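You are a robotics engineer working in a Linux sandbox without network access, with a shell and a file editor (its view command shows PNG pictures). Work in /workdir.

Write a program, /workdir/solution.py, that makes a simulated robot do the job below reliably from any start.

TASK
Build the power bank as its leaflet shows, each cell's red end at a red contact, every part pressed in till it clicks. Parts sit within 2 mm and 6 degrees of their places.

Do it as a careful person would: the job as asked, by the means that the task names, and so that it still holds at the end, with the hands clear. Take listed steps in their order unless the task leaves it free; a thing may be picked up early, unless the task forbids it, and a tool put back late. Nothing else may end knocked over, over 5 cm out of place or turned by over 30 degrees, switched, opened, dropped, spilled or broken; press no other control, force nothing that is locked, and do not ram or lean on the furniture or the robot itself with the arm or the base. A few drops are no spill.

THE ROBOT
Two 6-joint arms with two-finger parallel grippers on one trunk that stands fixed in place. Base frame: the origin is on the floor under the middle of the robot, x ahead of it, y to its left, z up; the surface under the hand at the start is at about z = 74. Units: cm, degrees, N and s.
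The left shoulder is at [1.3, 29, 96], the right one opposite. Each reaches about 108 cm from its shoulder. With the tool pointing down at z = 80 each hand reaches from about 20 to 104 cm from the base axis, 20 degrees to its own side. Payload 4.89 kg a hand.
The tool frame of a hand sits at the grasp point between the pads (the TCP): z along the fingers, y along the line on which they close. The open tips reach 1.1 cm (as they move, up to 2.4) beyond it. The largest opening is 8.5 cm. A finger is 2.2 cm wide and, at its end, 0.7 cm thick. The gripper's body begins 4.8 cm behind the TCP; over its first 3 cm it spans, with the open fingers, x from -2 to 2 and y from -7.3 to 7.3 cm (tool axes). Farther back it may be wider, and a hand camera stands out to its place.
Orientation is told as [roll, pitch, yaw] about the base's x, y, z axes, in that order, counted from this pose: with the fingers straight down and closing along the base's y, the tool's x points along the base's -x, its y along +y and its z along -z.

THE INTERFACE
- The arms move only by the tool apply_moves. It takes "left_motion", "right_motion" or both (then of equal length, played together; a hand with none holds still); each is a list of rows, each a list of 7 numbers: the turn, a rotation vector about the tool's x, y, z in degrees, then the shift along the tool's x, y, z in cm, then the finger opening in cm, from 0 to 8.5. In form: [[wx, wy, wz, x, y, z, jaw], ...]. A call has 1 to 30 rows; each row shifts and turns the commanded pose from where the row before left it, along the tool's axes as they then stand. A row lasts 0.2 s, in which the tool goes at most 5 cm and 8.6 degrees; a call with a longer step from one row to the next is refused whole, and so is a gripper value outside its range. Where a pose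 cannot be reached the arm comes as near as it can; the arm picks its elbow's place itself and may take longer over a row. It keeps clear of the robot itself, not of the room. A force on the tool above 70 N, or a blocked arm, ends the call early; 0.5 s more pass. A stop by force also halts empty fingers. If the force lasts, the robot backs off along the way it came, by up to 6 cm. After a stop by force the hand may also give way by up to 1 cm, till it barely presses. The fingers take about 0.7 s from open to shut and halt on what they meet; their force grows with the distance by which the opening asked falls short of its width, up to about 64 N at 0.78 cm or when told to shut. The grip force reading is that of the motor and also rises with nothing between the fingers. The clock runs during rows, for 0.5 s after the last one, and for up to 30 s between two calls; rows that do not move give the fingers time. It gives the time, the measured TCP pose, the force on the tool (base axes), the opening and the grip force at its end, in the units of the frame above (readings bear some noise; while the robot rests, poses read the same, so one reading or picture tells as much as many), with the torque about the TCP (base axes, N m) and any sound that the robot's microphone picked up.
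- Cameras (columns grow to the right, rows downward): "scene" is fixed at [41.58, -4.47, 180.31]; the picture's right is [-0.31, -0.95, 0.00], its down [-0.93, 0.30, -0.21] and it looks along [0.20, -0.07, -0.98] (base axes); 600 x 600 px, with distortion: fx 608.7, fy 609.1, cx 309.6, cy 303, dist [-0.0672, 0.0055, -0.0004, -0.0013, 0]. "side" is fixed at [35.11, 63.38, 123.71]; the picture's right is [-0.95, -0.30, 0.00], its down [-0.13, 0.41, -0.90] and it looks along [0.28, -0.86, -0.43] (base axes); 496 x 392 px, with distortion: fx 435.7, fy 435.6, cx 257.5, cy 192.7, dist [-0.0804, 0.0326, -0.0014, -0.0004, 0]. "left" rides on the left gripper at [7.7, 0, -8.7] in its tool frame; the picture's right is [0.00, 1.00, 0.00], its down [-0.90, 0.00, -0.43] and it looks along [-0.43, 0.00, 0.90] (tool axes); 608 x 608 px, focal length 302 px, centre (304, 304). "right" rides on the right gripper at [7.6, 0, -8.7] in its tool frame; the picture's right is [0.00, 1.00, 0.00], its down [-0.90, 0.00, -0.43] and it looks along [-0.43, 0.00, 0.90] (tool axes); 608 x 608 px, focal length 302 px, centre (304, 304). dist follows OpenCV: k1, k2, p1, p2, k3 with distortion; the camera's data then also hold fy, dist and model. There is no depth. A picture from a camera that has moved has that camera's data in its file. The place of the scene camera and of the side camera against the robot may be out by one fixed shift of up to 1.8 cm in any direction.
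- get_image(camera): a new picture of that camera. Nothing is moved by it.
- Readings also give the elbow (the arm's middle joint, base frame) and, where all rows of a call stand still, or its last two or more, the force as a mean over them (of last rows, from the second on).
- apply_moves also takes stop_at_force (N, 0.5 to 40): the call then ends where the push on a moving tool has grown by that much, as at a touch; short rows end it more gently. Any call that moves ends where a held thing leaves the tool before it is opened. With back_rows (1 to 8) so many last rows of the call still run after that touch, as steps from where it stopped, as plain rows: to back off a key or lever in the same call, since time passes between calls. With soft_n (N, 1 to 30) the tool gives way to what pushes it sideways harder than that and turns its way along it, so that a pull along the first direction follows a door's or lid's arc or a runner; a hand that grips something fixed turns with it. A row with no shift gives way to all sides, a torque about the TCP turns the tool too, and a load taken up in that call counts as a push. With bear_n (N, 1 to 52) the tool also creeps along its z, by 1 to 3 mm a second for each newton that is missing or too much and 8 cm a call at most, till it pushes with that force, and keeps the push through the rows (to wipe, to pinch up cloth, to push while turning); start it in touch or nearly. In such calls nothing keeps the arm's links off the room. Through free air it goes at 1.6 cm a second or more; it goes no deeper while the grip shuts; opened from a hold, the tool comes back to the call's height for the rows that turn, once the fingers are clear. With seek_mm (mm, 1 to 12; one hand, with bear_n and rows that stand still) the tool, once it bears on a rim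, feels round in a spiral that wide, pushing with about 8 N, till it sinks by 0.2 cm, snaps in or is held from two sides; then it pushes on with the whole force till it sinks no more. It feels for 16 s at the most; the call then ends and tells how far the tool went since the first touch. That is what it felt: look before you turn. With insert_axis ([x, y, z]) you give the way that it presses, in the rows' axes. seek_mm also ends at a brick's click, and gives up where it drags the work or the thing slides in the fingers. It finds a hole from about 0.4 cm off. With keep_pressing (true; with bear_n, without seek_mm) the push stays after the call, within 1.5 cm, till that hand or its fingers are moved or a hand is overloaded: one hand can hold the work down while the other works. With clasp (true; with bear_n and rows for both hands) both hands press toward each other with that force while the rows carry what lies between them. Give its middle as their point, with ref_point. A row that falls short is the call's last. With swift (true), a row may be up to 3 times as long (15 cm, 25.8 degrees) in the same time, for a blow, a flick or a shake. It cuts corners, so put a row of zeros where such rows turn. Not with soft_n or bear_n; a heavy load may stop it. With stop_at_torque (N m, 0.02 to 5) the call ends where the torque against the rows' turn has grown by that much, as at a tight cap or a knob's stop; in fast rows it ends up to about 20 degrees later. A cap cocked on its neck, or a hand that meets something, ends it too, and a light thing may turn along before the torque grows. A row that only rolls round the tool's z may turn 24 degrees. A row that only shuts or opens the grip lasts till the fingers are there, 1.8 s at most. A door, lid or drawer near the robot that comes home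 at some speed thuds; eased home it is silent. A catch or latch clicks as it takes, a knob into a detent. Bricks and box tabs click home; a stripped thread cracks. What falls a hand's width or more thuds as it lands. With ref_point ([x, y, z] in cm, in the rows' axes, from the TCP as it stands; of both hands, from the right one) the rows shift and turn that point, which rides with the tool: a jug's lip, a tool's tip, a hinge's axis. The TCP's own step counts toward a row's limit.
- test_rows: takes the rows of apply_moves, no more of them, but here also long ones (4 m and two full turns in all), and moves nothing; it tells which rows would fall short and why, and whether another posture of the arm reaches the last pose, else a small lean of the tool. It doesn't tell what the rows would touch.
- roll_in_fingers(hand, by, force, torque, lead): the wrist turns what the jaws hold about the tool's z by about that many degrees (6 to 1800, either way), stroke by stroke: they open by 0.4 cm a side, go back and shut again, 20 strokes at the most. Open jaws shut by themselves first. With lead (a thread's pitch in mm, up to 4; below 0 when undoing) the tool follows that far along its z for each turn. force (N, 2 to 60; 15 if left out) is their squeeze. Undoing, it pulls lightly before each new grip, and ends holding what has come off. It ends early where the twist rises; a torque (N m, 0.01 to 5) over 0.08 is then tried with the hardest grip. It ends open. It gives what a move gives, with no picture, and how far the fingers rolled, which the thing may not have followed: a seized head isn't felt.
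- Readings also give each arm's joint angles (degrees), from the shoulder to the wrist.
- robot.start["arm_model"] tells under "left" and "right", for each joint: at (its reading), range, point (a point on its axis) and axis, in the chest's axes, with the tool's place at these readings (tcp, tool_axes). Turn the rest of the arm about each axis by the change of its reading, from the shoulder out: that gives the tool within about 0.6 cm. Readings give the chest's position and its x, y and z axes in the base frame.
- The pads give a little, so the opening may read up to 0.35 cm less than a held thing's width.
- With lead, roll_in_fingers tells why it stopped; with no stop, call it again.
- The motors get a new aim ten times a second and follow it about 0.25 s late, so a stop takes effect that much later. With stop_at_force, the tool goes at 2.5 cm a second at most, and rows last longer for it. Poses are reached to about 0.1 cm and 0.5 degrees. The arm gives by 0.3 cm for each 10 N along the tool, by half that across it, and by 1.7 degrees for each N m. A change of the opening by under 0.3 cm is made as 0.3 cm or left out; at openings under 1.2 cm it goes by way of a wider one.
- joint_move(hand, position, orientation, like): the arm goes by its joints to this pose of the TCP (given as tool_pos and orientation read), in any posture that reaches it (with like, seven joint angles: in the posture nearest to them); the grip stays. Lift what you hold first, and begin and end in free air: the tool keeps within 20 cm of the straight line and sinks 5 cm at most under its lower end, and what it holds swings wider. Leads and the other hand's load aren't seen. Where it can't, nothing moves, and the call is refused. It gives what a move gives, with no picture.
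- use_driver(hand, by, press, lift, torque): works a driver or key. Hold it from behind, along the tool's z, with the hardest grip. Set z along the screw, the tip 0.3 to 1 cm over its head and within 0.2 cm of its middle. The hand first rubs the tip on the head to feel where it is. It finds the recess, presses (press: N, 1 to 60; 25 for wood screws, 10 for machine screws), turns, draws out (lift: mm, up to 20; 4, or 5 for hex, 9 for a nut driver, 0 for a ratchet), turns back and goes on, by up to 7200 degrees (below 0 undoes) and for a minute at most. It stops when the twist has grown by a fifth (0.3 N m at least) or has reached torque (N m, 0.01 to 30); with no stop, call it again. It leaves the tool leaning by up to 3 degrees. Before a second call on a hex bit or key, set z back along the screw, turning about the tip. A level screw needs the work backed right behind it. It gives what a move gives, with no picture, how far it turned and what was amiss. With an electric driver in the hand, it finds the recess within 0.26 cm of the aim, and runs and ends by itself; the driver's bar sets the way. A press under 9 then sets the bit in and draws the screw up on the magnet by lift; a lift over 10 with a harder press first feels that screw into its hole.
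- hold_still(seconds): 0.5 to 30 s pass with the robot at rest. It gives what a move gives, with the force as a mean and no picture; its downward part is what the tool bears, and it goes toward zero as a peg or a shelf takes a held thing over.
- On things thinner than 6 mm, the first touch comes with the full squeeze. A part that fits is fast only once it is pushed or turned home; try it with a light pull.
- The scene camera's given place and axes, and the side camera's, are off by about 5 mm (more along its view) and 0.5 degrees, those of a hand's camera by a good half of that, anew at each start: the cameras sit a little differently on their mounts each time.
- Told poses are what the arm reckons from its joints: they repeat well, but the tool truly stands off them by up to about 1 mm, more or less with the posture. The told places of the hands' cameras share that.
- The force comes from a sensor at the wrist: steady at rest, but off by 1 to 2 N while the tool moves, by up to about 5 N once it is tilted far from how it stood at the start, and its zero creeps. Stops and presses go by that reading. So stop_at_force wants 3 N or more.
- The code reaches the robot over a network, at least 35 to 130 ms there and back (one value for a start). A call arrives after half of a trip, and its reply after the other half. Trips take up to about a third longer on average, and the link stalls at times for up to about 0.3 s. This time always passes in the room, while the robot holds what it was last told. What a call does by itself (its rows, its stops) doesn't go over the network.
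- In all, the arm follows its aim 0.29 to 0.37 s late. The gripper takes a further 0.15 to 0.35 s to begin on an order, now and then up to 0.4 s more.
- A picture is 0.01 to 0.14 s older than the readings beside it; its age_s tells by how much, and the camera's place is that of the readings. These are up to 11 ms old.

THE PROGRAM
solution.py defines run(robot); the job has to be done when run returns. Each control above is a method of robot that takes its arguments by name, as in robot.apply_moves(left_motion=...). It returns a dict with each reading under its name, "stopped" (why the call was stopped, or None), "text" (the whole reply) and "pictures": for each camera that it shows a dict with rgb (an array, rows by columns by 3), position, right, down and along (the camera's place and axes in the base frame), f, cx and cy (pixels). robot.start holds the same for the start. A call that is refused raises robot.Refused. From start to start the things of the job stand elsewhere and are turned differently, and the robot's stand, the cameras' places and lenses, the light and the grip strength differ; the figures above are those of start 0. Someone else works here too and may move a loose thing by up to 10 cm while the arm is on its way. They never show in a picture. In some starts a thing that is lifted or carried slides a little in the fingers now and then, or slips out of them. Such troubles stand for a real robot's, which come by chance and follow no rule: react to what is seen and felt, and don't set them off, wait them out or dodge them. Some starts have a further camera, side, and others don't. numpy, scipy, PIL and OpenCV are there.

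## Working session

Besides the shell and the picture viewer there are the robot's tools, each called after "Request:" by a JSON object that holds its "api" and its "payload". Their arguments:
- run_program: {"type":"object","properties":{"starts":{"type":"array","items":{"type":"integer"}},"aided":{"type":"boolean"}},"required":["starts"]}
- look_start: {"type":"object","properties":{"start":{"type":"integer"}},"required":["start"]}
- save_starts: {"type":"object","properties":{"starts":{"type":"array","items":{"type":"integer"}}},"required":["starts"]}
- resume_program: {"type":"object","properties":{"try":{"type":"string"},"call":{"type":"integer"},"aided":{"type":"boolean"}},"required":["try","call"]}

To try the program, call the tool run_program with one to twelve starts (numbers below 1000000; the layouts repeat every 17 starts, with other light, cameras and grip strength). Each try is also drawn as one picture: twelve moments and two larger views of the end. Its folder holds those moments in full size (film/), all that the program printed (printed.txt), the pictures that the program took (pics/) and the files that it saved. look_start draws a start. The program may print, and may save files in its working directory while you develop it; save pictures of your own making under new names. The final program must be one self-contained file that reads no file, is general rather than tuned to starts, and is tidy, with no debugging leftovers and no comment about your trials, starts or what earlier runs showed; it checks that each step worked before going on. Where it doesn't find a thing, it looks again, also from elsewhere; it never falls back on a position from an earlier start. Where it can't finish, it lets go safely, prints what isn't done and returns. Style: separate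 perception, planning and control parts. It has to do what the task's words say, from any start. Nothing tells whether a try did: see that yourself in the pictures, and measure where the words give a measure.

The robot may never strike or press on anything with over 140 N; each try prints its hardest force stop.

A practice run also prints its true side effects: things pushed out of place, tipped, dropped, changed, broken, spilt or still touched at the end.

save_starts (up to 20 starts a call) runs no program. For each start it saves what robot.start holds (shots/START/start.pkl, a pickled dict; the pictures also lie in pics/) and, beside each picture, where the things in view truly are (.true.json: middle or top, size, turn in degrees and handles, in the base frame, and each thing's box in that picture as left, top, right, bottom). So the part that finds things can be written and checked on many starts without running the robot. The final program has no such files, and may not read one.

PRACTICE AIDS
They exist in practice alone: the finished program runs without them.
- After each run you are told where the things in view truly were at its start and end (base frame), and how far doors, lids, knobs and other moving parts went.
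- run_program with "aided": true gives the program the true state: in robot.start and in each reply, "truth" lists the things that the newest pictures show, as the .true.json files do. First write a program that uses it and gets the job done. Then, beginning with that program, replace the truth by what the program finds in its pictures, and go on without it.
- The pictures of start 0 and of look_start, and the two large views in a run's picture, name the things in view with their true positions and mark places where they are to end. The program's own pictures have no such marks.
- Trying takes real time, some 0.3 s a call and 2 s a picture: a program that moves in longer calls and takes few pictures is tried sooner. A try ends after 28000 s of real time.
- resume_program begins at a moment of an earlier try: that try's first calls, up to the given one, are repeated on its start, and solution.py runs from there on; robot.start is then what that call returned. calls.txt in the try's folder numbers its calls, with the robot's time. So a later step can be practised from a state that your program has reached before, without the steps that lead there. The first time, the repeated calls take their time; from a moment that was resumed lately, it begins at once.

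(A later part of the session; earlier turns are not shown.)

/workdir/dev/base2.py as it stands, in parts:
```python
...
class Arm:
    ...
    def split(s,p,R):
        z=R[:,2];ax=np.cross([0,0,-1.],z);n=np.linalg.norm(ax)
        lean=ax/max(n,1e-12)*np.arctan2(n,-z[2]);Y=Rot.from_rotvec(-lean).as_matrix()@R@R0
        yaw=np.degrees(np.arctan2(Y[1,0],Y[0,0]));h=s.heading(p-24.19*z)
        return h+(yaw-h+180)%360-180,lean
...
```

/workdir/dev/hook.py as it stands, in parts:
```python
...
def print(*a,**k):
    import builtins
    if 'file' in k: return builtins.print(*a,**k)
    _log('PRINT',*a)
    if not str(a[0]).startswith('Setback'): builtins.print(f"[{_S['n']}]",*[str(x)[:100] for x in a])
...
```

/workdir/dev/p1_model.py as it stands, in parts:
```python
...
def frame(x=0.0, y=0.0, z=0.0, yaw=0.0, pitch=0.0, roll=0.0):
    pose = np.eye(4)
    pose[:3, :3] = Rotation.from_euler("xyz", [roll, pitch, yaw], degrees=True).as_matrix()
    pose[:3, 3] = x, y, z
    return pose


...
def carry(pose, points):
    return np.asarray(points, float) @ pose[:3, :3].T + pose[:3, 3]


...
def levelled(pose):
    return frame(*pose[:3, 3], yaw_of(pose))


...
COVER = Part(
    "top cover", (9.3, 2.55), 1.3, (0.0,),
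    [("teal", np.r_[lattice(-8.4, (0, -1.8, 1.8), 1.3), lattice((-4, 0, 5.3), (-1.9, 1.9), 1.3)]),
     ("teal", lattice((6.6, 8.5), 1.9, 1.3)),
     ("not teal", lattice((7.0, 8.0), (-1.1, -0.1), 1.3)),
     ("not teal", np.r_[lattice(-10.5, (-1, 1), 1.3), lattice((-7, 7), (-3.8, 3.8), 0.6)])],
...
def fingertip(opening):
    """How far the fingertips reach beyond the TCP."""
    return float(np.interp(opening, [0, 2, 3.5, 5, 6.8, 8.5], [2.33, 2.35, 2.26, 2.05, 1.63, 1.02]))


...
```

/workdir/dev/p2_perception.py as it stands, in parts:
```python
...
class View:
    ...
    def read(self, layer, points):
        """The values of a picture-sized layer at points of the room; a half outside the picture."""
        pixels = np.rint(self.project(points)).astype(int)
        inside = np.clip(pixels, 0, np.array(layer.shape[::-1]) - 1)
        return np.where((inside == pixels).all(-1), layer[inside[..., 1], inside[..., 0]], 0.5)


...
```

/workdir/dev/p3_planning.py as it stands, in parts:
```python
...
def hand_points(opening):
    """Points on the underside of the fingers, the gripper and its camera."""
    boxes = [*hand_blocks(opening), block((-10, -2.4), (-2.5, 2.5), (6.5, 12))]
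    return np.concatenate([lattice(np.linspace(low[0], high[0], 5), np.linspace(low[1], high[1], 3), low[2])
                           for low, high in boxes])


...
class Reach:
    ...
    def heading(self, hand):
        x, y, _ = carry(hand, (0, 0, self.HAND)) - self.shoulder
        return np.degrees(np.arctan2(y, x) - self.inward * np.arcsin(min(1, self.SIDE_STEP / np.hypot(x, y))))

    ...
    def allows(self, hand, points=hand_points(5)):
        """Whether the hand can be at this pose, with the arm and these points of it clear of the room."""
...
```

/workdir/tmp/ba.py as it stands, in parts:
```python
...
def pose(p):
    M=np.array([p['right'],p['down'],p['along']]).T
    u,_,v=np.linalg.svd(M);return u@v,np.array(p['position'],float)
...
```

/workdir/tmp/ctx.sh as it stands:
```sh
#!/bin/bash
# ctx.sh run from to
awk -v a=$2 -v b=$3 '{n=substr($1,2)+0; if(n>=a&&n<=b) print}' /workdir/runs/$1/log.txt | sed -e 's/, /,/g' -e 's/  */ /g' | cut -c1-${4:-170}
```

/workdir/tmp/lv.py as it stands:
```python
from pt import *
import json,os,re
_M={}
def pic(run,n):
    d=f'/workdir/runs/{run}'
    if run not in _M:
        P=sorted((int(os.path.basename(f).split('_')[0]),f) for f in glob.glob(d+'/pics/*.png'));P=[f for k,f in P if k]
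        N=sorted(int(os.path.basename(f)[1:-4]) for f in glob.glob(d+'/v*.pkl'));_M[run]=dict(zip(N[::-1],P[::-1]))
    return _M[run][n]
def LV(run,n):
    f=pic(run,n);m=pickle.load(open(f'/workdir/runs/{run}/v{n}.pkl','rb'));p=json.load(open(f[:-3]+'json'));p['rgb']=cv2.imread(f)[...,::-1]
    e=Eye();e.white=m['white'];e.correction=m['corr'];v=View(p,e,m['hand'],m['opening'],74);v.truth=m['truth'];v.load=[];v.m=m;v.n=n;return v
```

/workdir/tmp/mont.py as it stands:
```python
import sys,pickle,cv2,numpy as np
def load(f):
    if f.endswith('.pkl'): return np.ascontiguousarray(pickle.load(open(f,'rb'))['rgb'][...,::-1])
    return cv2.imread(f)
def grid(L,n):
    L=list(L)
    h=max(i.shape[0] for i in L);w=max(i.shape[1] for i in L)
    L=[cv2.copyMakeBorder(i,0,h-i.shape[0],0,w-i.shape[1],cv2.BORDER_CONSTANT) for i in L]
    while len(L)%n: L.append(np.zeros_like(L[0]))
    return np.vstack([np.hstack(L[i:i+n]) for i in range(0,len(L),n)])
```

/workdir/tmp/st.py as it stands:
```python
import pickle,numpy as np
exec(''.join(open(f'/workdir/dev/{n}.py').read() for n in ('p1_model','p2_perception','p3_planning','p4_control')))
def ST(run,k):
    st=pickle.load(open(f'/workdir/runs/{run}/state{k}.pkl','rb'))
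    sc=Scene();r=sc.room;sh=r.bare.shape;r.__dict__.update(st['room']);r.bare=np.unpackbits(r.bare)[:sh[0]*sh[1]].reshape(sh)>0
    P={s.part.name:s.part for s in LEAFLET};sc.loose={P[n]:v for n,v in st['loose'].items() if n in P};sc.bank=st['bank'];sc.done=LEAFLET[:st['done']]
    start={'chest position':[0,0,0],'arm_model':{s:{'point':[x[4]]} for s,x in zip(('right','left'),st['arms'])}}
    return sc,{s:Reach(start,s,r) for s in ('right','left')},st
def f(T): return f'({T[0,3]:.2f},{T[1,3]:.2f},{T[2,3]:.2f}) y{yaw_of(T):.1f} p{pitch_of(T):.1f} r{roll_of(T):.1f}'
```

```bash
cd /workdir/tmp; cat > t.py <<'E'
from st import *
sc,R,st=ST('017_start4',14);r=R['right'];part=COVER;pose=sc.loose[part][0]
facing = levelled(pose) @ frame(yaw=90 if pose[0, 0] < 0 else -90)
for pit in (-27,-32,-36):
  for sh in (-5,0,5):
    behind = facing @ frame(part.half[1] + 1.3 + 0.55 * part.top, sh, part.bottom + 0.75, 0, pit)
    hand = behind @ frame(z=fingertip(8))
    across = frame(yaw=r.heading(hand))[:3, 1]
    outward = np.cross(across, hand[:3, 2]);outward /= np.linalg.norm(outward)
    wrist = carry(hand, (0, 0, r.HAND)) - r.WRIST * outward - r.inward * r.SIDE_STEP * across
    print(pit,sh,f(hand),wrist.round(1),carry(hand,hand_points(8)).min(0).round(1),r.allows(hand,hand_points(8)))
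print([r.allows(frame(y=way) @ levelled(pose) @ frame(z=3)) for way in range(2,14)])
E
python3 t.py; cat show.py; ls ../runs/017_start2/pics | head -12; python3 - <<'E'
import cv2,glob,numpy as np
fs=sorted(glob.glob('/workdir/runs/017_start2/pics/*left.png'))[:4]
print(fs)
cv2.imwrite('/workdir/tmp/a.png',np.hstack([cv2.imread(f) for f in fs[1:3]]+[cv2.resize(cv2.imread(glob.glob('/workdir/shots/2/pics/*scene.png')[0]),(608,608))]))
E
```

```text
-27 -5 (63.28,-52.08,75.82) y-106.6 p-27.0 r0.0 [ 53.8 -52.5  97.8] [ 54.4 -55.4  74.1] False
-27 0 (68.07,-53.51,75.82) y-106.6 p-27.0 r0.0 [ 58.5 -53.9  97.7] [ 59.2 -56.8  74.1] False
-27 5 (72.86,-54.94,75.82) y-106.6 p-27.0 r0.0 [ 63.3 -55.2  97.7] [ 64.  -58.2  74.1] False
-32 -5 (63.31,-51.99,75.77) y-106.6 p-32.0 r0.0 [ 54.7 -51.1  97. ] [ 54.6 -55.   74. ] False
-32 0 (68.10,-53.42,75.77) y-106.6 p-32.0 r0.0 [ 59.4 -52.4  96.9] [ 59.3 -56.5  74. ] False
-32 5 (72.89,-54.86,75.77) y-106.6 p-32.0 r0.0 [ 64.1 -53.7  96.9] [ 64.1 -57.9  74. ] False
-36 -5 (63.33,-51.93,75.72) y-106.6 p-36.0 r0.0 [ 55.4 -49.9  96.2] [ 54.6 -55.   73.9] True
-36 0 (68.12,-53.36,75.72) y-106.6 p-36.0 r0.0 [ 60.1 -51.3  96.2] [ 59.4 -56.4  73.9] False
-36 5 (72.91,-54.79,75.72) y-106.6 p-36.0 r0.0 [ 64.8 -52.6  96.1] [ 64.2 -57.9  73.9] False
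[np.False_, np.False_, np.False_, np.False_, np.False_, np.False_, np.False_, np.False_, np.False_, True, True, True]
"""show.py run:call[:cx,cy,half] ... -> a.png"""
from lv import *
from mont import grid
ims=[]
for a in sys.argv[1:]:
    r,n,*c=a.split(':');f=pic(r,int(n));im=cv2.imread(f)
    if c: x,y,h=map(int,c[0].split(','));im=im[max(0,y-h):y+h,max(0,x-h):x+h]
    im=cv2.resize(im,(400,400),interpolation=cv2.INTER_CUBIC);cv2.putText(im,a,(4,14),0,0.45,(0,255,255),1);ims.append(im)
while len(ims)%min(4,len(ims)): ims.append(ims[0]*0)
cv2.imwrite('/workdir/tmp/a.png',grid(ims,min(4,len(ims))))
000_left.json
000_left.png
000_right.json
000_right.png
000_scene.json
000_scene.png
000_side.json
000_side.png
002_right.json
002_right.png
004_right.json
004_right.png
['/workdir/runs/017_start2/pics/000_left.png', '/workdir/runs/017_start2/pics/008_left.png', '/workdir/runs/017_start2/pics/010_left.png', '/workdir/runs/017_start2/pics/058_left.png']
```

View /workdir/tmp/a.png

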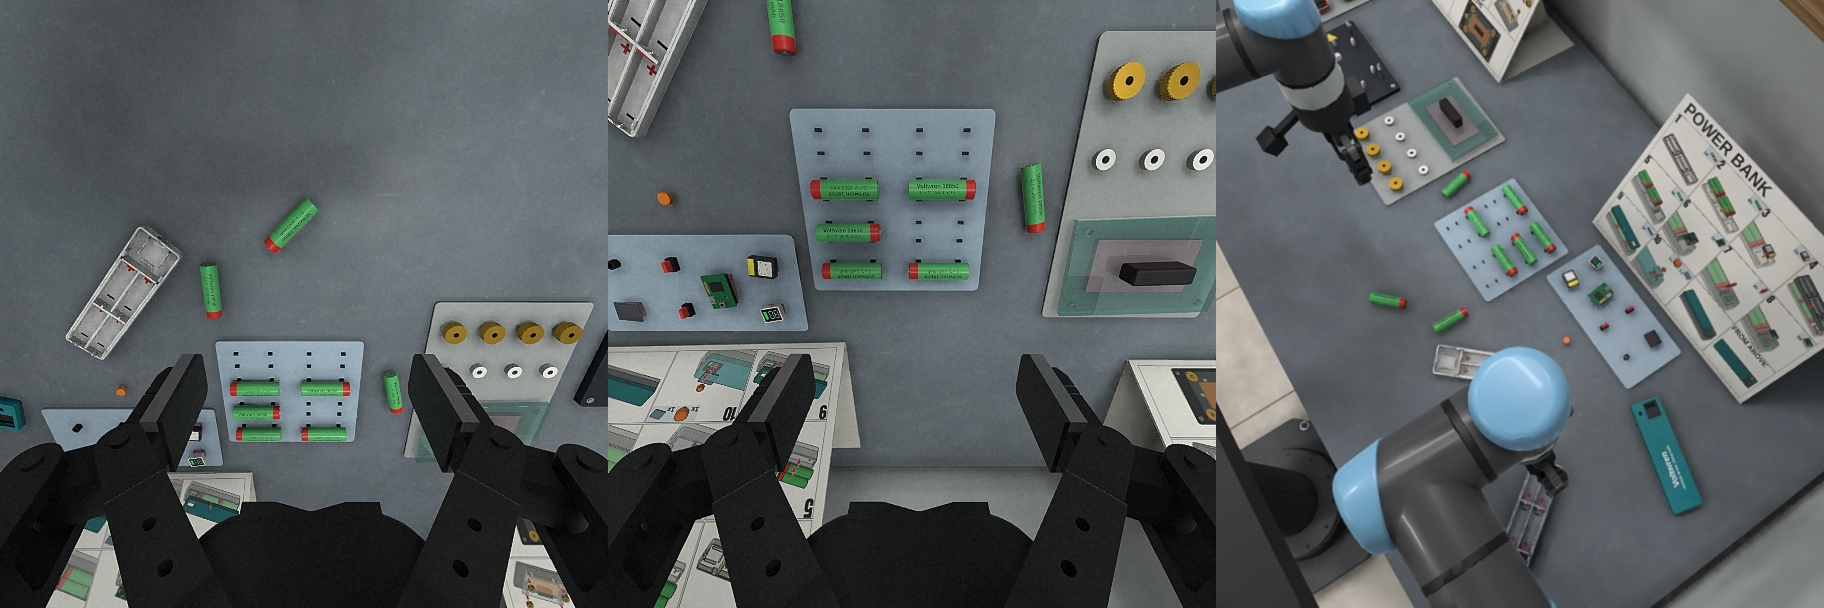

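```bash
cd /workdir; tmp/ctx.sh 017_start3 385 410 165; echo; tmp/ctx.sh 017_start7 408 436 165
```

```text
[385] r 9 [39.28,-24.16,82.28] [0.1,0.1,-90.2] tip 5.94 F [-0.4,-0.8,0.5] w 1.08 30.2 
[386] fit fuse [386] (39.29,-23.48,78.73) y-90.2 p0.2 r0.1 [0.84] err [0.09 0.02 0.03] -0.2 tilt 0 inhand (-0.68,0.00,-3.56) y-0.0 p0.1 r0.0
[386] fit grey middle shell [386] (40.31,-18.12,75.21) y-90.4 p0.0 r-0.0 [0.83] err [ 0.11 -0.02 0. ] -0.4 tilt 0 
[387] r 2 [39.36,-24.28,82.28] [0.1,0.1,-90.2] tip 5.94 F [-0.4,-0.4,0.3] w 1.08 31.4 
[388] r 2 [39.32,-24.25,80.96] [-0.4,-0.1,-90.7] tip 4.62 F [-0.1,-0.5,1.3] w 1.08 30.9 
[389] fit fuse [389] (39.31,-23.57,77.40) y-90.7 p0.1 r-0.4 [0.82] err [0.01 0.03 0. ] 0.3 tilt 1 inhand (-0.68,0.01,-3.56) y-0.0 p0.2 r0.0
[389] fit grey middle shell [389] (40.29,-18.12,75.20) y-90.4 p-0.0 r-0.0 [0.83] err [ 0.09 -0.02 -0.01] -0.4 tilt 0 
[390] r 2 [39.36,-24.26,80.89] [-0.4,-0.1,-90.7] tip 4.55 F [-0.6,-0.1,0.4] w 1.08 31.1 
[391] r 3 [39.35,-24.27,80.87] [0.3,-0.4,-90.7] tip 4.53 F [-0.3,-0.9,0.4] w 1.08 31.1 
[392] r 1 [39.38,-24.22,80.71] [0.3,-0.3,-90.7] tip 4.37 F [-1.5,-1.0,4.3] w 1.08 30.6 
[393] r 1 [39.4,-24.22,80.57] [0.3,-0.3,-90.7] tip 4.23 F [-1.4,-1.5,9.5] w 1.08 30.7 
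[394] r 1 [39.4,-24.23,80.55] [0.5,-0.2,-90.7] tip 4.21 F [-1.0,-0.9,14.3] w 1.08 31.3 
[395] r 1 [39.39,-24.23,80.52] [0.5,-0.2,-90.7] tip 4.18 F [-1.9,-1.3,19.6] w 1.08 31.7 
[396] r 1 [39.38,-24.24,80.47] [0.7,0.0,-90.7] tip 4.13 F [-1.7,-0.9,24.9] w 1.08 31.4 
[397] r 1 [39.38,-24.25,80.22] [0.7,0.0,-90.7] tip 3.88 F [-1.3,-0.9,25.1] w 1.08 31.8 
[398] r 1 [39.35,-24.38,79.94] [0.8,-0.1,-90.8] tip 3.60 F [-1.0,-1.8,24.6] w 1.13 31.8 
[399] r 1 [39.35,-24.36,79.9] [0.9,-0.2,-90.8] tip 3.56 F [0.1,-2.9,24.7] w 1.13 30.9 
[400] r 3 [39.33,-24.36,79.92] [0.8,-0.1,-90.8] tip 3.57 F [-0.5,-1.1,0.6] w 1.52 0.4 
[401] r 5 [39.33,-24.25,82.45] [0.3,-0.4,-90.3] tip 6.11 F [0.2,-1.1,0.5] w 1.47 0.1 
[402] fit fuse [402] (38.84,-23.92,76.44) y-90.3 p0.3 r0.1 [0.44] err [ 0.04 -0.22 -0.46] -1.3 tilt 28 
[402] fit grey middle shell [402] (40.17,-18.16,75.21) y-91.3 p-0.0 r-0.0 [0.82] err [ 0.07 0.04 -0. ] -0.3 tilt 0 
[403] r 2 [39.15,-24.3,82.84] [0.0,0.1,-91.3] tip 6.51 F [0.0,-0.2,0.2] w 0.0 41.3 
[404] r 3 [39.15,-24.3,82.84] [0.0,0.1,-91.3] tip 6.51 F [-0.1,-0.1,0.3] w 0.0 41.7 
[405] r 2 [39.2,-24.25,80.63] [0.1,0.1,-91.3] tip 4.30 F [0.5,-1.7,4.2] w 0.0 41.3 
[406] r 1 [39.29,-24.28,80.52] [0.2,0.1,-91.3] tip 4.19 F [1.6,-1.5,9.7] w 0.0 41.6 
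[407] r 1 [39.3,-24.26,80.44] [0.3,0.1,-91.3] tip 4.11 F [2.6,-2.4,16.0] w 0.0 41.9 
[408] r 1 [39.24,-24.27,80.45] [0.4,0.3,-91.4] tip 4.12 F [3.6,-1.0,23.0] w 0.0 41.2 
[409] r 1 [39.21,-24.26,80.44] [0.4,0.4,-91.4] tip 4.11 F [3.1,-1.5,31.6] w 0.0 41.9 
[410] r 1 [39.19,-24.26,80.43] [0.4,0.5,-91.4] tip 4.10 F [1.7,-2.0,40.4] w 0.0 41.6 

[408] r 14 [73.76,-25.27,80.51] [0.0,-0.1,-95.1] tip 4.18 F [0.1,-0.1,0.1] w 2.29 0.1 
[409] sight fuse 409 0.91 (74.49,-17.70,74.60) y89 | 0.90 (80.09,-17.71,74.60) y89.
[410] r 3 [74.48,-18.34,80.19] [-0.1,-0.1,-90.2] tip 3.86 F [0.5,0.5,-0.6] w 2.29 0.0 
[411] fit fuse [409,411] (74.49,-17.70,74.60) y-90.1 p0.2 r-0.0 [0.91 0.87] err [-0.01 0. -0. ] -0.1 tilt 0 
[412] r 3 [74.46,-18.37,78.16] [-0.1,0.0,-90.3] tip 1.83 F [0.2,0.4,1.0] w 2.29 0.1 
[413] r 3 [74.44,-18.37,78.16] [-0.1,0.0,-90.3] tip 1.82 F [-1.2,0.4,0.6] w 1.11 36.1 
[414] r 3 [74.45,-18.38,79.73] [-0.1,0.0,-90.3] tip 3.39 F [-0.2,-0.3,0.0] w 1.11 36.2 
[415] r 10 [44.05,-8.09,82.19] [0.3,0.0,-89.8] tip 5.85 F [0.8,0.4,-0.3] w 1.11 36.5 
[416] fit fuse [416] (44.06,-7.46,78.63) y-89.9 p0.1 r0.3 [0.83] err [-0.04 -0.07 -0.07] 0.1 tilt 5 inhand (-0.63,-0.00,-3.56) y-0.1 p0.1 r0.0
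[416] fit grey middle shell [416] (45.00,-1.92,75.25) y-89.9 p-0.0 r-0.0 [0.85] err [ 0. -0.02 0.04] 0.1 tilt 0 
[417] r 2 [44.06,-8.09,82.18] [0.2,0.0,-89.8] tip 5.84 F [0.7,0.3,-0.1] w 1.11 36.8 
[418] r 2 [44.14,-8.07,80.96] [0.1,-0.1,-89.8] tip 4.62 F [0.3,0.2,0.5] w 1.11 36.7 
[419] fit fuse [419] (44.08,-7.45,77.40) y-90.0 p0.2 r0.2 [0.82] err [-0.02 -0.06 -0.1 ] 0.0 tilt 5 inhand (-0.62,-0.07,-3.56) y-0.2 p0.3 r0.1
[419] fit grey middle shell [419] (45.00,-1.90,75.24) y-89.9 p-0.0 r-0.0 [0.83] err [ 0. -0. 0.03] 0.1 tilt 0 
[420] r 2 [44.18,-8.09,80.81] [0.1,-0.1,-89.8] tip 4.47 F [0.1,0.0,0.2] w 1.11 36.3 
[421] r 3 [44.17,-7.97,80.85] [-0.2,-0.5,-89.7] tip 4.51 F [0.9,1.3,-0.5] w 1.11 36.6 
[422] r 3 [44.17,-7.99,80.85] [-0.2,-0.5,-89.8] tip 4.51 F [0.3,1.5,-0.7] w 1.11 36.0 
[423] r 3 [44.18,-8.02,80.86] [-0.2,-0.4,-89.7] tip 4.52 F [0.5,0.1,-0.6] w 1.11 36.6 
[424] r 1 [44.19,-8.04,80.61] [-0.2,-0.5,-89.8] tip 4.27 F [0.5,0.2,-0.8] w 1.11 36.6 
[425] r 1 [44.2,-8.06,80.55] [-0.2,-0.4,-89.7] tip 4.21 F [-0.9,-0.6,4.9] w 1.11 36.6 
[426] r 1 [44.21,-8.05,80.55] [-0.1,-0.4,-89.7] tip 4.21 F [-1.7,-1.3,9.9] w 1.11 36.9 
[427] r 1 [44.24,-7.91,80.53] [0.0,-0.4,-89.7] tip 4.19 F [-2.8,-2.4,16.4] w 1.11 36.5 
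[428] r 1 [44.2,-7.92,80.4] [0.1,-0.1,-89.7] tip 4.06 F [-1.8,0.5,20.2] w 1.11 35.7 
[429] r 1 [44.21,-7.94,80.34] [0.2,0.2,-89.7] tip 4.00 F [-2.7,2.7,23.5] w 1.11 36.2 
[430] r 1 [44.23,-7.98,80.08] [0.4,0.2,-89.7] tip 3.74 F [0.1,2.1,23.2] w 1.11 36.8 
[431] r 1 [44.22,-7.99,79.98] [0.4,0.2,-89.7] tip 3.64 F [0.3,2.4,24.6] w 1.11 35.8 
[432] r 1 [44.23,-8.0,79.96] [0.4,0.2,-89.7] tip 3.62 F [-0.3,2.3,27.1] w 1.07 36.4 
[433] r 3 [44.22,-8.01,79.99] [0.4,0.2,-89.7] tip 3.65 F [0.2,0.5,0.9] w 1.47 0.1 
[434] r 5 [44.11,-8.09,82.5] [-0.1,-0.3,-89.7] tip 6.16 F [0.0,0.9,-0.6] w 1.47 0.1 
[435] fit fuse [435] (43.75,-7.51,76.46) y-90.0 p0.1 r0.1 [0.5] err [-0.05 -0.21 -0.44] 3.0 tilt 38 
[435] fit grey middle shell [435] (45.08,-1.94,75.24) y-89.7 p-0.0 r-0.0 [0.84] err [ 0.08 -0.04 0.03] 0.3 tilt 0 
[435] PRINT Setback: the fuse has not clicked in
[436] r 2 [44.11,-8.09,82.5] [-0.1,-0.3,-89.7] tip 6.16 F [0.2,0.8,-0.6] w 1.47 0.1 
```

```bash
cd /workdir; cat > tmp/fus.py <<'E'
import re,glob,sys
for d in sorted(sum((glob.glob(f'/workdir/runs/{a}*') for a in sys.argv[1:]),[])):
    L=open(d+'/log.txt').read().split('\n');on=0;out=[]
    for i,l in enumerate(L):
        if '=====' in l: on=' fuse' in l;k=0;nm=l.split()[2]
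        if on and 'inhand' in l:
            k+=1
            e=re.search(r'err (\[.*?\]) \S+ tilt (\d+) inhand (\S+)',l);e2=re.search(r'err (\[.*?\])',L[i+1])
            seq=[]
            for x in L[i+2:i+30]:
                m=re.search(r' r (\d+) \[(\S+), (\S+), .*?tip (\S+) F \[(.*?)\] w (\S+) (\S+) (\w*)',x)
                if not m or float(m[7])<3: break
                if m[1]=='1': F=eval(m[5]);seq.append(f'{m[4]}:{F[2]:.0f}({F[0]:.0f},{F[1]:.0f}){"*" if m[8] else ""}');g=m[7]
            if seq: print(d[-11:],nm,f'g{g}',re.sub(' +',' ',e[1]),'t'+e[2],e[3],re.sub(' +',' ',e2[1]) if e2 else '','\n      ',' '.join(seq))
E
python3 tmp/fus.py 016 017
```

```text
/016_start0 11 g51.3 [ 0.03 0.05 -0. ] t0 (-0.56,0.00,-3.73) [ 0.07 -0.02 -0.03] 
       4.45:2(-1,-2) 4.36:5(-0,-2) 4.31:10(-1,-3) 4.30:16(-2,-3) 4.29:23(-3,-4) 3.92:19(-2,-4) 3.71:22(-2,-2)*
/016_start0 12 g50.5 [ 0.07 -0.07 -0.14] t0 (-0.50,0.08,-3.71) [ 0.13 -0.06 -0.02] 
       4.39:-1(-0,-1) 4.27:5(-1,-1) 4.16:8(0,-2) 4.11:13(-1,-4) 4.08:17(-2,-4) 3.93:20(0,-3) 3.91:25(-0,-3) 3.88:30(-1,-2) 3.59:31(-1,1) 3.57:34(1,4) 3.55:39(0,3) 3.56:41(1,6) 3.55:44(0,5) 3.53:50(-0,5)
/016_start1 11 g46.9 [-0.03 -0.08 -0.13] t0 (-0.48,-0.01,-3.74) [-0.07 0.04 0.02] 
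       4.46:0(0,-2) 4.30:4(-1,-2) 4.23:8(-2,-2) 4.19:12(-0,-2) 3.95:14(-0,-3) 3.94:20(-2,-3) 3.66:18(0,-2)*
/016_start1 12 g47.0 [-0.01 -0.02 -0.04] t0 (-0.54,-0.01,-3.73) [-0.06 -0.01 0. ] 
       4.43:2(-0,-1) 4.34:6(-0,-2) 4.24:10(-1,-2) 4.19:14(-2,-2) 4.18:21(-1,-5) 3.92:18(-1,-2) 3.67:20(1,-2)*
016_start16 11 g35.3 [ 0.03 -0.01 -0.07] t0 (-0.44,0.02,-3.74) [ 0.05 -0.04 0.01] 
       4.44:3(0,-0) 4.34:6(-0,-1) 4.27:11(-0,-2) 4.23:17(-1,-3) 4.22:22(-2,-2) 4.18:26(-1,-2) 4.07:30(-4,1) 3.83:30(-3,4) 3.57:30(0,4) 3.57:31(0,6) 3.55:34(-1,2) 3.55:36(-1,2) 3.54:39(1,2) 3.54:42(0,2) 3.54:41(0,1) 3.54:44(2,0) 3.54:47(1,-2)
016_start16 12 g36.4 [-0.03 -0.02 -0.08] t0 (-0.43,0.01,-3.74) [ 0.05 0.02 -0.01] 
       4.42:2(0,-1) 4.32:6(-0,-1) 4.26:9(-1,-1) 4.19:14(1,-2) 3.99:18(0,-2) 3.99:22(-1,-2) 3.67:22(-1,-0)*
/016_start3 12 g40.9 [ 0.13 -0.03 -0.07] t3 (-0.49,-0.00,-3.75) [0.08 0.04 0.01] 
       4.47:1(-0,-0) 4.34:5(-1,-1) 4.23:9(-2,-1) 4.17:13(-1,-1) 4.03:18(-1,-5) 3.95:23(-0,-4) 3.77:21(-0,-3)*
/016_start6 11 g54.7 [-0.02 -0.04 -0.11] t2 (-0.44,-0.00,-3.81) [-0.01 -0.01 0.01] 
       4.56:1(-0,-1) 4.43:6(-0,-1) 4.37:9(0,-2) 4.33:15(-1,-1) 4.30:22(-2,-2) 4.07:22(-2,-2) 3.79:22(-3,-2)*
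/016_start6 12 g43.4 [-0.01 -0.08 -0.16] t0 (-0.43,-0.02,-3.67) [0.02 0.04 0.01] 
       4.39:0(0,0) 4.24:5(-0,-1) 4.11:9(-1,-0) 4.01:11(-0,-1) 3.96:17(-1,-1) 3.80:19(0,-2) 3.61:20(0,-2)*
/017_start3 11 g30.9 [0.01 0.03 0. ] t1 (-0.68,0.01,-3.56) [ 0.09 -0.02 -0.01] 
       4.37:4(-2,-1) 4.23:10(-1,-2) 4.21:14(-1,-1) 4.18:20(-2,-1) 4.13:25(-2,-1) 3.88:25(-1,-1) 3.60:25(-1,-2) 3.56:25(0,-3)
/017_start3 11 g41.2 [ 0.03 -0.06 -0.12] t3 (-0.76,-0.00,-3.74) [0.04 0.01 0. ] 
       4.51:3(-1,-2) 4.43:7(-1,-2) 4.34:11(-1,-1) 4.32:19(-2,-1) 4.28:23(-1,-1) 4.23:28(-2,-1) 4.11:31(-2,-0) 3.92:32(-4,1) 3.74:32(-2,2)
/017_start3 12 g31.3 [ 0.06 0.04 -0.04] t0 (-0.68,-0.02,-3.61) [ 0.09 0. -0. ] 
       4.40:4(-1,-2) 4.26:7(-1,-1) 4.20:13(-2,-2) 4.14:16(-2,-4) 4.03:18(-1,-4) 4.00:24(-3,-2) 3.76:25(-1,-1) 3.64:25(1,-2)
/017_start4 11 g39.1 [-0.01 0.03 0.02] t0 (-0.70,0.00,-3.55) [ 0.01 -0.01 0.01] 
       4.38:4(-1,1) 4.30:7(-2,0) 4.21:10(-1,2) 4.21:16(-1,1) 4.20:22(-2,0) 4.12:29(-4,-0) 3.71:23(-1,-1)*
/017_start4 12 g38.9 [0.03 0.09 0.05] t0 (-0.78,-0.00,-3.57) [-0.01 0.09 0.01] 
       4.37:3(0,1) 4.22:6(-1,1) 4.14:9(0,-1) 4.12:14(-1,-1) 3.91:14(0,1) 3.65:17(-2,-1)*
/017_start5 11 g58.9 [-0.06 0.01 -0.05] t3 (-0.65,0.01,-3.64) [ 0.06 -0.03 -0.01] 
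       4.42:2(1,1) 4.31:6(-0,-0) 4.27:11(0,-2) 4.19:17(-1,-1) 4.18:21(-2,-2) 3.80:18(-1,-1)*
/017_start5 12 g59.1 [-0.03 -0.01 0. ] t0 (-0.73,0.00,-3.65) [ 0.01 0.03 -0.02] 
       4.48:3(0,1) 4.33:7(-0,-0) 4.27:12(-1,-1) 4.26:18(-0,-3) 4.23:23(-2,-1) 4.22:28(-0,-4) 3.98:28(0,0) 3.69:28(1,-0)*
/017_start7 11 g36.4 [-0.02 -0.06 -0.1 ] t5 (-0.62,-0.07,-3.56) [ 0. -0. 0.03] 
       4.27:-1(0,0) 4.21:5(-1,-1) 4.21:10(-2,-1) 4.19:16(-3,-2) 4.06:20(-2,0) 4.00:24(-3,3) 3.74:23(0,2) 3.64:25(0,2) 3.62:27(-0,2)
/017_start7 11 g43.0 [-0.12 -0.1 -0.22] t11 (-0.60,0.02,-3.88) [-0.01 0.03 0.01] 
       4.59:0(0,1) 4.40:2(0,-1) 4.33:7(-1,-1) 4.32:14(-2,-4) 4.30:18(-3,-2) 4.23:24(-5,1) 4.20:26(-4,2) 4.05:30(-4,4) 4.00:33(-6,3) 3.98:33(-4,3) 3.94:35(-4,3) 3.90:36(-4,2)
/017_start7 12 g36.3 [-0.04 -0.03 -0.05] t0 (-0.65,-0.06,-3.53) [ 0.01 -0.06 0. ] 
       4.36:3(0,-0) 4.25:6(-1,-1) 4.19:11(1,1) 4.18:18(-0,-2) 4.16:22(-2,-1) 4.00:23(-1,0) 3.79:24(0,0) 3.53:24(-0,2)
/017_start8 11 g31.2 [ 0. 0.08 -0.03] t0 (-0.62,0.00,-3.62) [ 0.08 0.02 -0. ] 
       4.45:2(0,0) 4.29:6(-1,-0) 4.24:11(-2,-1) 4.21:15(-4,-1) 4.16:23(-3,-1) 3.95:24(-3,1) 3.62:20(-1,2)
/017_start8 12 g41.4 [-0.01 -0. -0.02] t0 (-0.56,0.04,-3.66) [ 0.03 0.02 -0.01] 
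       4.45:3(0,0) 4.31:6(-1,-0) 4.25:11(-2,-1) 4.14:16(-1,-1) 3.99:16(-1,-1) 3.75:16(2,-0)*
```

```bash
cd /workdir; for r in 017_start3 017_start7 017_start8; do echo $r; awk '/===== 11/,/===== 13/' runs/$r/log.txt | grep -E "fit fuse|snap|PRINT|=====|left the" | grep -v inhand | sed -e 's/, /,/g' -e 's/  */ /g' | cut -c1-130; done; tmp/ctx.sh 017_start3 410 433 120 | grep -v fit
```

```text
017_start3
[376] ===== 11 fuse t=481.8
[381] fit fuse [379,381] (69.55,-17.75,74.57) y-90.3 p0.2 r0.0 [0.91 0.88] err [ 0.05 -0.05 -0.03] -0.3 tilt 0 
[402] fit fuse [402] (38.84,-23.92,76.44) y-90.3 p0.3 r0.1 [0.44] err [ 0.04 -0.22 -0.46] -1.3 tilt 28 
[416] fit fuse [416] (38.43,-23.77,76.44) y-91.6 p0.2 r0.1 [0.5] err [ 0.03 -0.08 -0.26] -1.6 tilt 35 
[428] PRINT Setback: the fuse has not clicked in
[434] fit fuse [432,434] (38.39,-23.69,76.43) y-90.0 p-2.1 r0.0 [0.77 0.34] err [-0.21 0.04 -0.27] 0.0 tilt 31 
[438] fit fuse [436,438] (38.37,-23.73,76.39) y-90.2 p-2.5 r-0.0 [0.78 0.38] err [-0.23 0. -0.31] -0.2 tilt 31 
[465] fit fuse [465] (47.77,-21.64,76.44) y-80.4 p0.1 r0.1 [0.59] err [ 0.07 -0.25 -0.46] -0.4 tilt 22 
[473] r 1 [48.31,-22.14,80.5] [1.3,0.4,-79.6] tip 4.17 F [9.5,0.9,34.7] w 0.0 41.6 snap 
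[476] fit fuse [476] (47.73,-21.48,76.42) y-79.5 p-0.0 r-0.0 [0.92] err [0.03 0.02 0.02] -0.5 tilt 0 
[476] ===== 12 fuse t=591.5
[480] fit fuse [478,480] (75.15,-17.75,74.58) y-90.2 p-0.4 r0.2 [0.9 0.89] err [ 0.05 -0.05 -0.02] -0.2 tilt 0 
[508] fit fuse [508] (49.35,-21.34,76.44) y-80.3 p0.3 r0.1 [0.89] err [ 0.05 -0.14 -0.36] 0.7 tilt 0 
[515] r 1 [49.44,-21.87,80.25] [0.7,0.2,-80.8] tip 3.92 F [0.9,-0.9,27.0] w 0.0 42.0 snap 
[518] fit fuse [518] (49.27,-21.18,76.39) y-81.1 p-0.0 r-0.0 [0.92] err [-0.03 0.02 0.09] -0.1 tilt 2 
[518] ===== 13 display t=638.0
017_start7
[406] ===== 11 fuse t=514.8
[411] fit fuse [409,411] (74.49,-17.70,74.60) y-90.1 p0.2 r-0.0 [0.91 0.87] err [-0.01 0. -0. ] -0.1 tilt 0 
[435] fit fuse [435] (43.75,-7.51,76.46) y-90.0 p0.1 r0.1 [0.5] err [-0.05 -0.21 -0.44] 3.0 tilt 38 
[435] PRINT Setback: the fuse has not clicked in
[441] fit fuse [439,441] (43.44,-7.25,76.41) y-89.6 p-0.1 r-0.0 [0.81 0.17] err [-0.36 0.05 -0.49] 3.4 tilt 38 
[445] fit fuse [443,445] (43.40,-7.25,76.00) y-91.0 p-0.1 r0.0 [0.81 0.1 ] err [-0.4 0.05 -0.9 ] 2.0 tilt 38 
[449] fit fuse [447,449] (43.42,-7.28,75.98) y-91.0 p-0.0 r0.0 [0.82 0.08] err [-0.38 0.03 -0.92] 2.0 tilt 38 
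[453] fit fuse [451,453] (43.43,-7.26,76.30) y-90.8 p0.7 r-0.2 [0.81 0.2 ] err [-0.37 0.04 -0.6 ] 2.2 tilt 38 
[457] fit fuse [455,457] (43.44,-7.29,76.83) y-91.1 p-0.8 r0.2 [0.83 0.49] err [-0.37 0.02 -0.07] 1.9 tilt 38 
[459] r 3 [43.41,-7.92,80.76] [0.3,0.0,-91.1] tip 4.43 F [-0.9,0.3,2.1] w 0.21 0.1 stopped in row 3 (right hand): the held thing l
[459] PRINT Setback: the right arm stopped: stopped in row 3 (right hand): the held thing left the tool; the commanded pose is now
[469] fit fuse [467,469] (43.66,-7.47,76.41) y-91.1 p-3.2 r0.0 [0.79 0.34] err [-0.34 -0.02 -0.3 ] -0.1 tilt 31 
[473] fit fuse [471,473] (44.21,-5.84,77.26) y-91.1 p0.6 r-0.5 [0.56 0.51] err [0.22 1.56 0.56] -0.1 tilt 31 
[475] PRINT Setback: the fingers did not close on the fuse
[481] fit fuse [479,481] (43.66,-7.50,76.36) y-91.2 p-1.9 r-0.0 [0.78 0.39] err [-0.34 -0.07 -0.35] -0.2 tilt 31 
[515] fit fuse [515] (43.77,-7.61,76.45) y-91.0 p-0.1 r-0.0 [0.86] err [ 0.07 -0.21 -0.45] -1.0 tilt 9 
[523] r 1 [43.61,-8.29,80.3] [0.4,0.7,-91.7] tip 3.97 F [-3.2,-3.8,33.4] w 0.0 51.1 snap 
[526] fit fuse [526] (43.80,-7.52,76.44) y-92.4 p-0.0 r-0.0 [0.93] err [ 0. -0.02 0.04] 0.6 tilt 1 
[526] ===== 12 fuse t=651.4
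[530] fit fuse [528,530] (80.11,-17.71,74.55) y-90.0 p-0.1 r-0.3 [0.91 0.88] err [ 0.01 -0.01 -0.05] 0.0 tilt 0 
[552] fit fuse [552] (45.53,-7.80,76.45) y-91.8 p0.3 r0.0 [0.86] err [ 0.03 -0.2 -0.45] 0.2 tilt 1 
[559] r 1 [45.51,-8.27,80.33] [0.5,0.4,-91.9] tip 4.00 F [0.2,-0.3,25.3] w 0.0 51.2 snap 
[562] fit fuse [562] (45.51,-7.58,76.42) y-91.8 p-0.0 r-0.0 [0.92] err [0.01 0.02 0.02] 0.2 tilt 0 
[562] ===== 13 display t=692.5
017_start8
[369] ===== 11 fuse t=481.6
[374] fit fuse [372,374] (74.50,-17.69,74.55) y-89.9 p0.3 r-0.2 [0.91 0.88] err [ 0.01 0.01 -0.05] 0.1 tilt 0 
[401] fit fuse [401] (44.29,-16.20,76.44) y-89.5 p0.2 r0.0 [0.89] err [-0.01 -0.1 -0.26] 0.5 tilt 1 
[408] r 1 [44.35,-16.74,80.35] [0.3,0.3,-89.8] tip 4.02 F [-2.3,0.2,25.3] w 0.0 42.8 snap 
[411] fit fuse [411] (44.38,-16.08,76.40) y-89.7 p-0.0 r0.0 [0.92] err [-0.02 0.02 -0. ] 0.3 tilt 0 
[411] ===== 12 fuse t=534.2
[415] fit fuse [413,415] (80.11,-17.65,74.56) y-90.0 p1.9 r-0.0 [0.91 0.89] err [ 0.01 0.02 -0.04] -0.0 tilt 0 
[437] r 1 [46.22,-16.6,80.09] [0.4,0.2,-89.9] tip 3.75 F [1.7,-0.3,15.6] w 1.08 41.4 snap 
[441] fit fuse [441] (45.87,-16.13,76.40) y-91.2 p-0.0 r-0.0 [0.92] err [-0.03 -0.03 -0. ] -0.2 tilt 0 
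[441] ===== 13 display t=570.3
[410] r 1 [39.19,-24.26,80.43] [0.4,0.5,-91.4] tip 4.10 F [1.7,-2.0,40.4] w 0.0 41.6 
[411] r 1 [39.33,-24.23,80.23] [0.7,0.6,-91.4] tip 3.90 F [7.2,0.8,41.1] w 0.0 40.8 
[412] r 1 [39.29,-24.25,80.22] [0.6,0.7,-91.5] tip 3.89 F [7.3,1.4,49.0] w 0.0 41.1 
[413] r 1 [39.23,-24.26,80.2] [0.7,0.9,-91.5] tip 3.87 F [7.9,2.3,57.5] w 0.0 41.5 
[414] r 5 [39.09,-24.25,82.84] [0.0,0.1,-91.3] tip 6.51 F [0.0,-1.1,0.0] w 0.0 41.3 
[415] r 3 [39.09,-24.25,82.84] [0.0,0.0,-91.3] tip 6.49 F [0.0,-0.8,0.4] w 1.61 0.0 
[417] r 2 [38.72,-24.29,82.84] [0.0,0.1,-91.8] tip 6.51 F [-0.2,0.0,0.4] w 0.0 41.4 
[418] r 3 [38.72,-24.29,82.84] [0.0,0.1,-91.8] tip 6.51 F [-0.2,0.1,0.3] w 0.0 41.5 
[419] r 2 [38.68,-24.31,80.8] [-0.2,0.1,-92.2] tip 4.47 F [-2.8,-1.5,10.5] w 0.0 41.5 
[420] r 1 [38.71,-24.3,80.77] [-0.1,0.2,-92.2] tip 4.44 F [-3.6,-1.9,18.8] w 0.0 42.4 
[421] r 1 [38.74,-24.27,80.76] [0.0,0.3,-92.2] tip 4.43 F [-3.7,-2.0,27.1] w 0.0 41.7 
[422] r 1 [38.77,-24.27,80.75] [0.1,0.4,-92.2] tip 4.42 F [-4.7,-2.3,33.2] w 0.0 41.4 
[423] r 1 [38.79,-24.27,80.73] [0.2,0.5,-92.2] tip 4.40 F [-3.0,-1.5,39.4] w 0.0 41.8 
[424] r 1 [38.8,-24.29,80.7] [0.4,0.7,-92.3] tip 4.37 F [-3.4,-1.0,49.7] w 0.0 41.1 
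[425] r 1 [38.75,-24.31,80.71] [0.6,0.9,-92.2] tip 4.38 F [-3.6,-1.0,58.2] w 0.0 41.8 
[426] r 1 [38.75,-24.33,80.7] [0.7,1.0,-92.2] tip 4.37 F [-4.4,-1.0,65.6] w 0.0 41.9 
[427] r 4 [38.75,-24.28,82.56] [-0.1,0.0,-91.8] tip 6.23 F [0.3,-0.9,0.6] w 0.0 42.1 
[428] r 3 [38.74,-24.28,82.56] [-0.1,0.0,-91.8] tip 6.21 F [0.3,-1.2,0.7] w 1.61 0.2 
[428] PRINT Setback: the fuse has not clicked in
[429] r 2 [38.74,-24.28,82.56] [-0.1,0.0,-91.8] tip 6.21 F [0.1,-1.1,0.8] w 1.61 0.1 
[430] r 2 [38.74,-24.3,82.89] [-0.1,0.0,-91.8] tip 6.54 F [-0.2,-0.7,0.3] w 1.61 0.1 
[431] r 4 [38.15,-31.45,81.99] [0.2,-0.2,-91.8] tip 5.66 F [0.0,-0.3,0.6] w 2.28 0.0 
[432] sight fuse 432 
[432] sight fuse 432 0.69 (38.39,-23.64,75.95) y89. | 0.57 (41.44,-22.46,76.70) y-1. | 0.48 (38.95,-22.13,77.45) y85. | 
[433] r 3 [38.36,-24.28,81.45] [0.2,-0.2,-90.7] tip 5.12 F [-0.3,-1.5,0.5] w 2.28 0.0 
```

```bash
cd /workdir/tmp; python3 show.py 017_start3:389:304,400,90 017_start3:402:304,360,90 017_start3:434:304,360,90 017_start3:452:304,400,90 017_start3:465:304,360,90 017_start7:419:304,400,90 017_start7:435:304,360,90 017_start7:515:304,360,90
```

```text
(no output)
```

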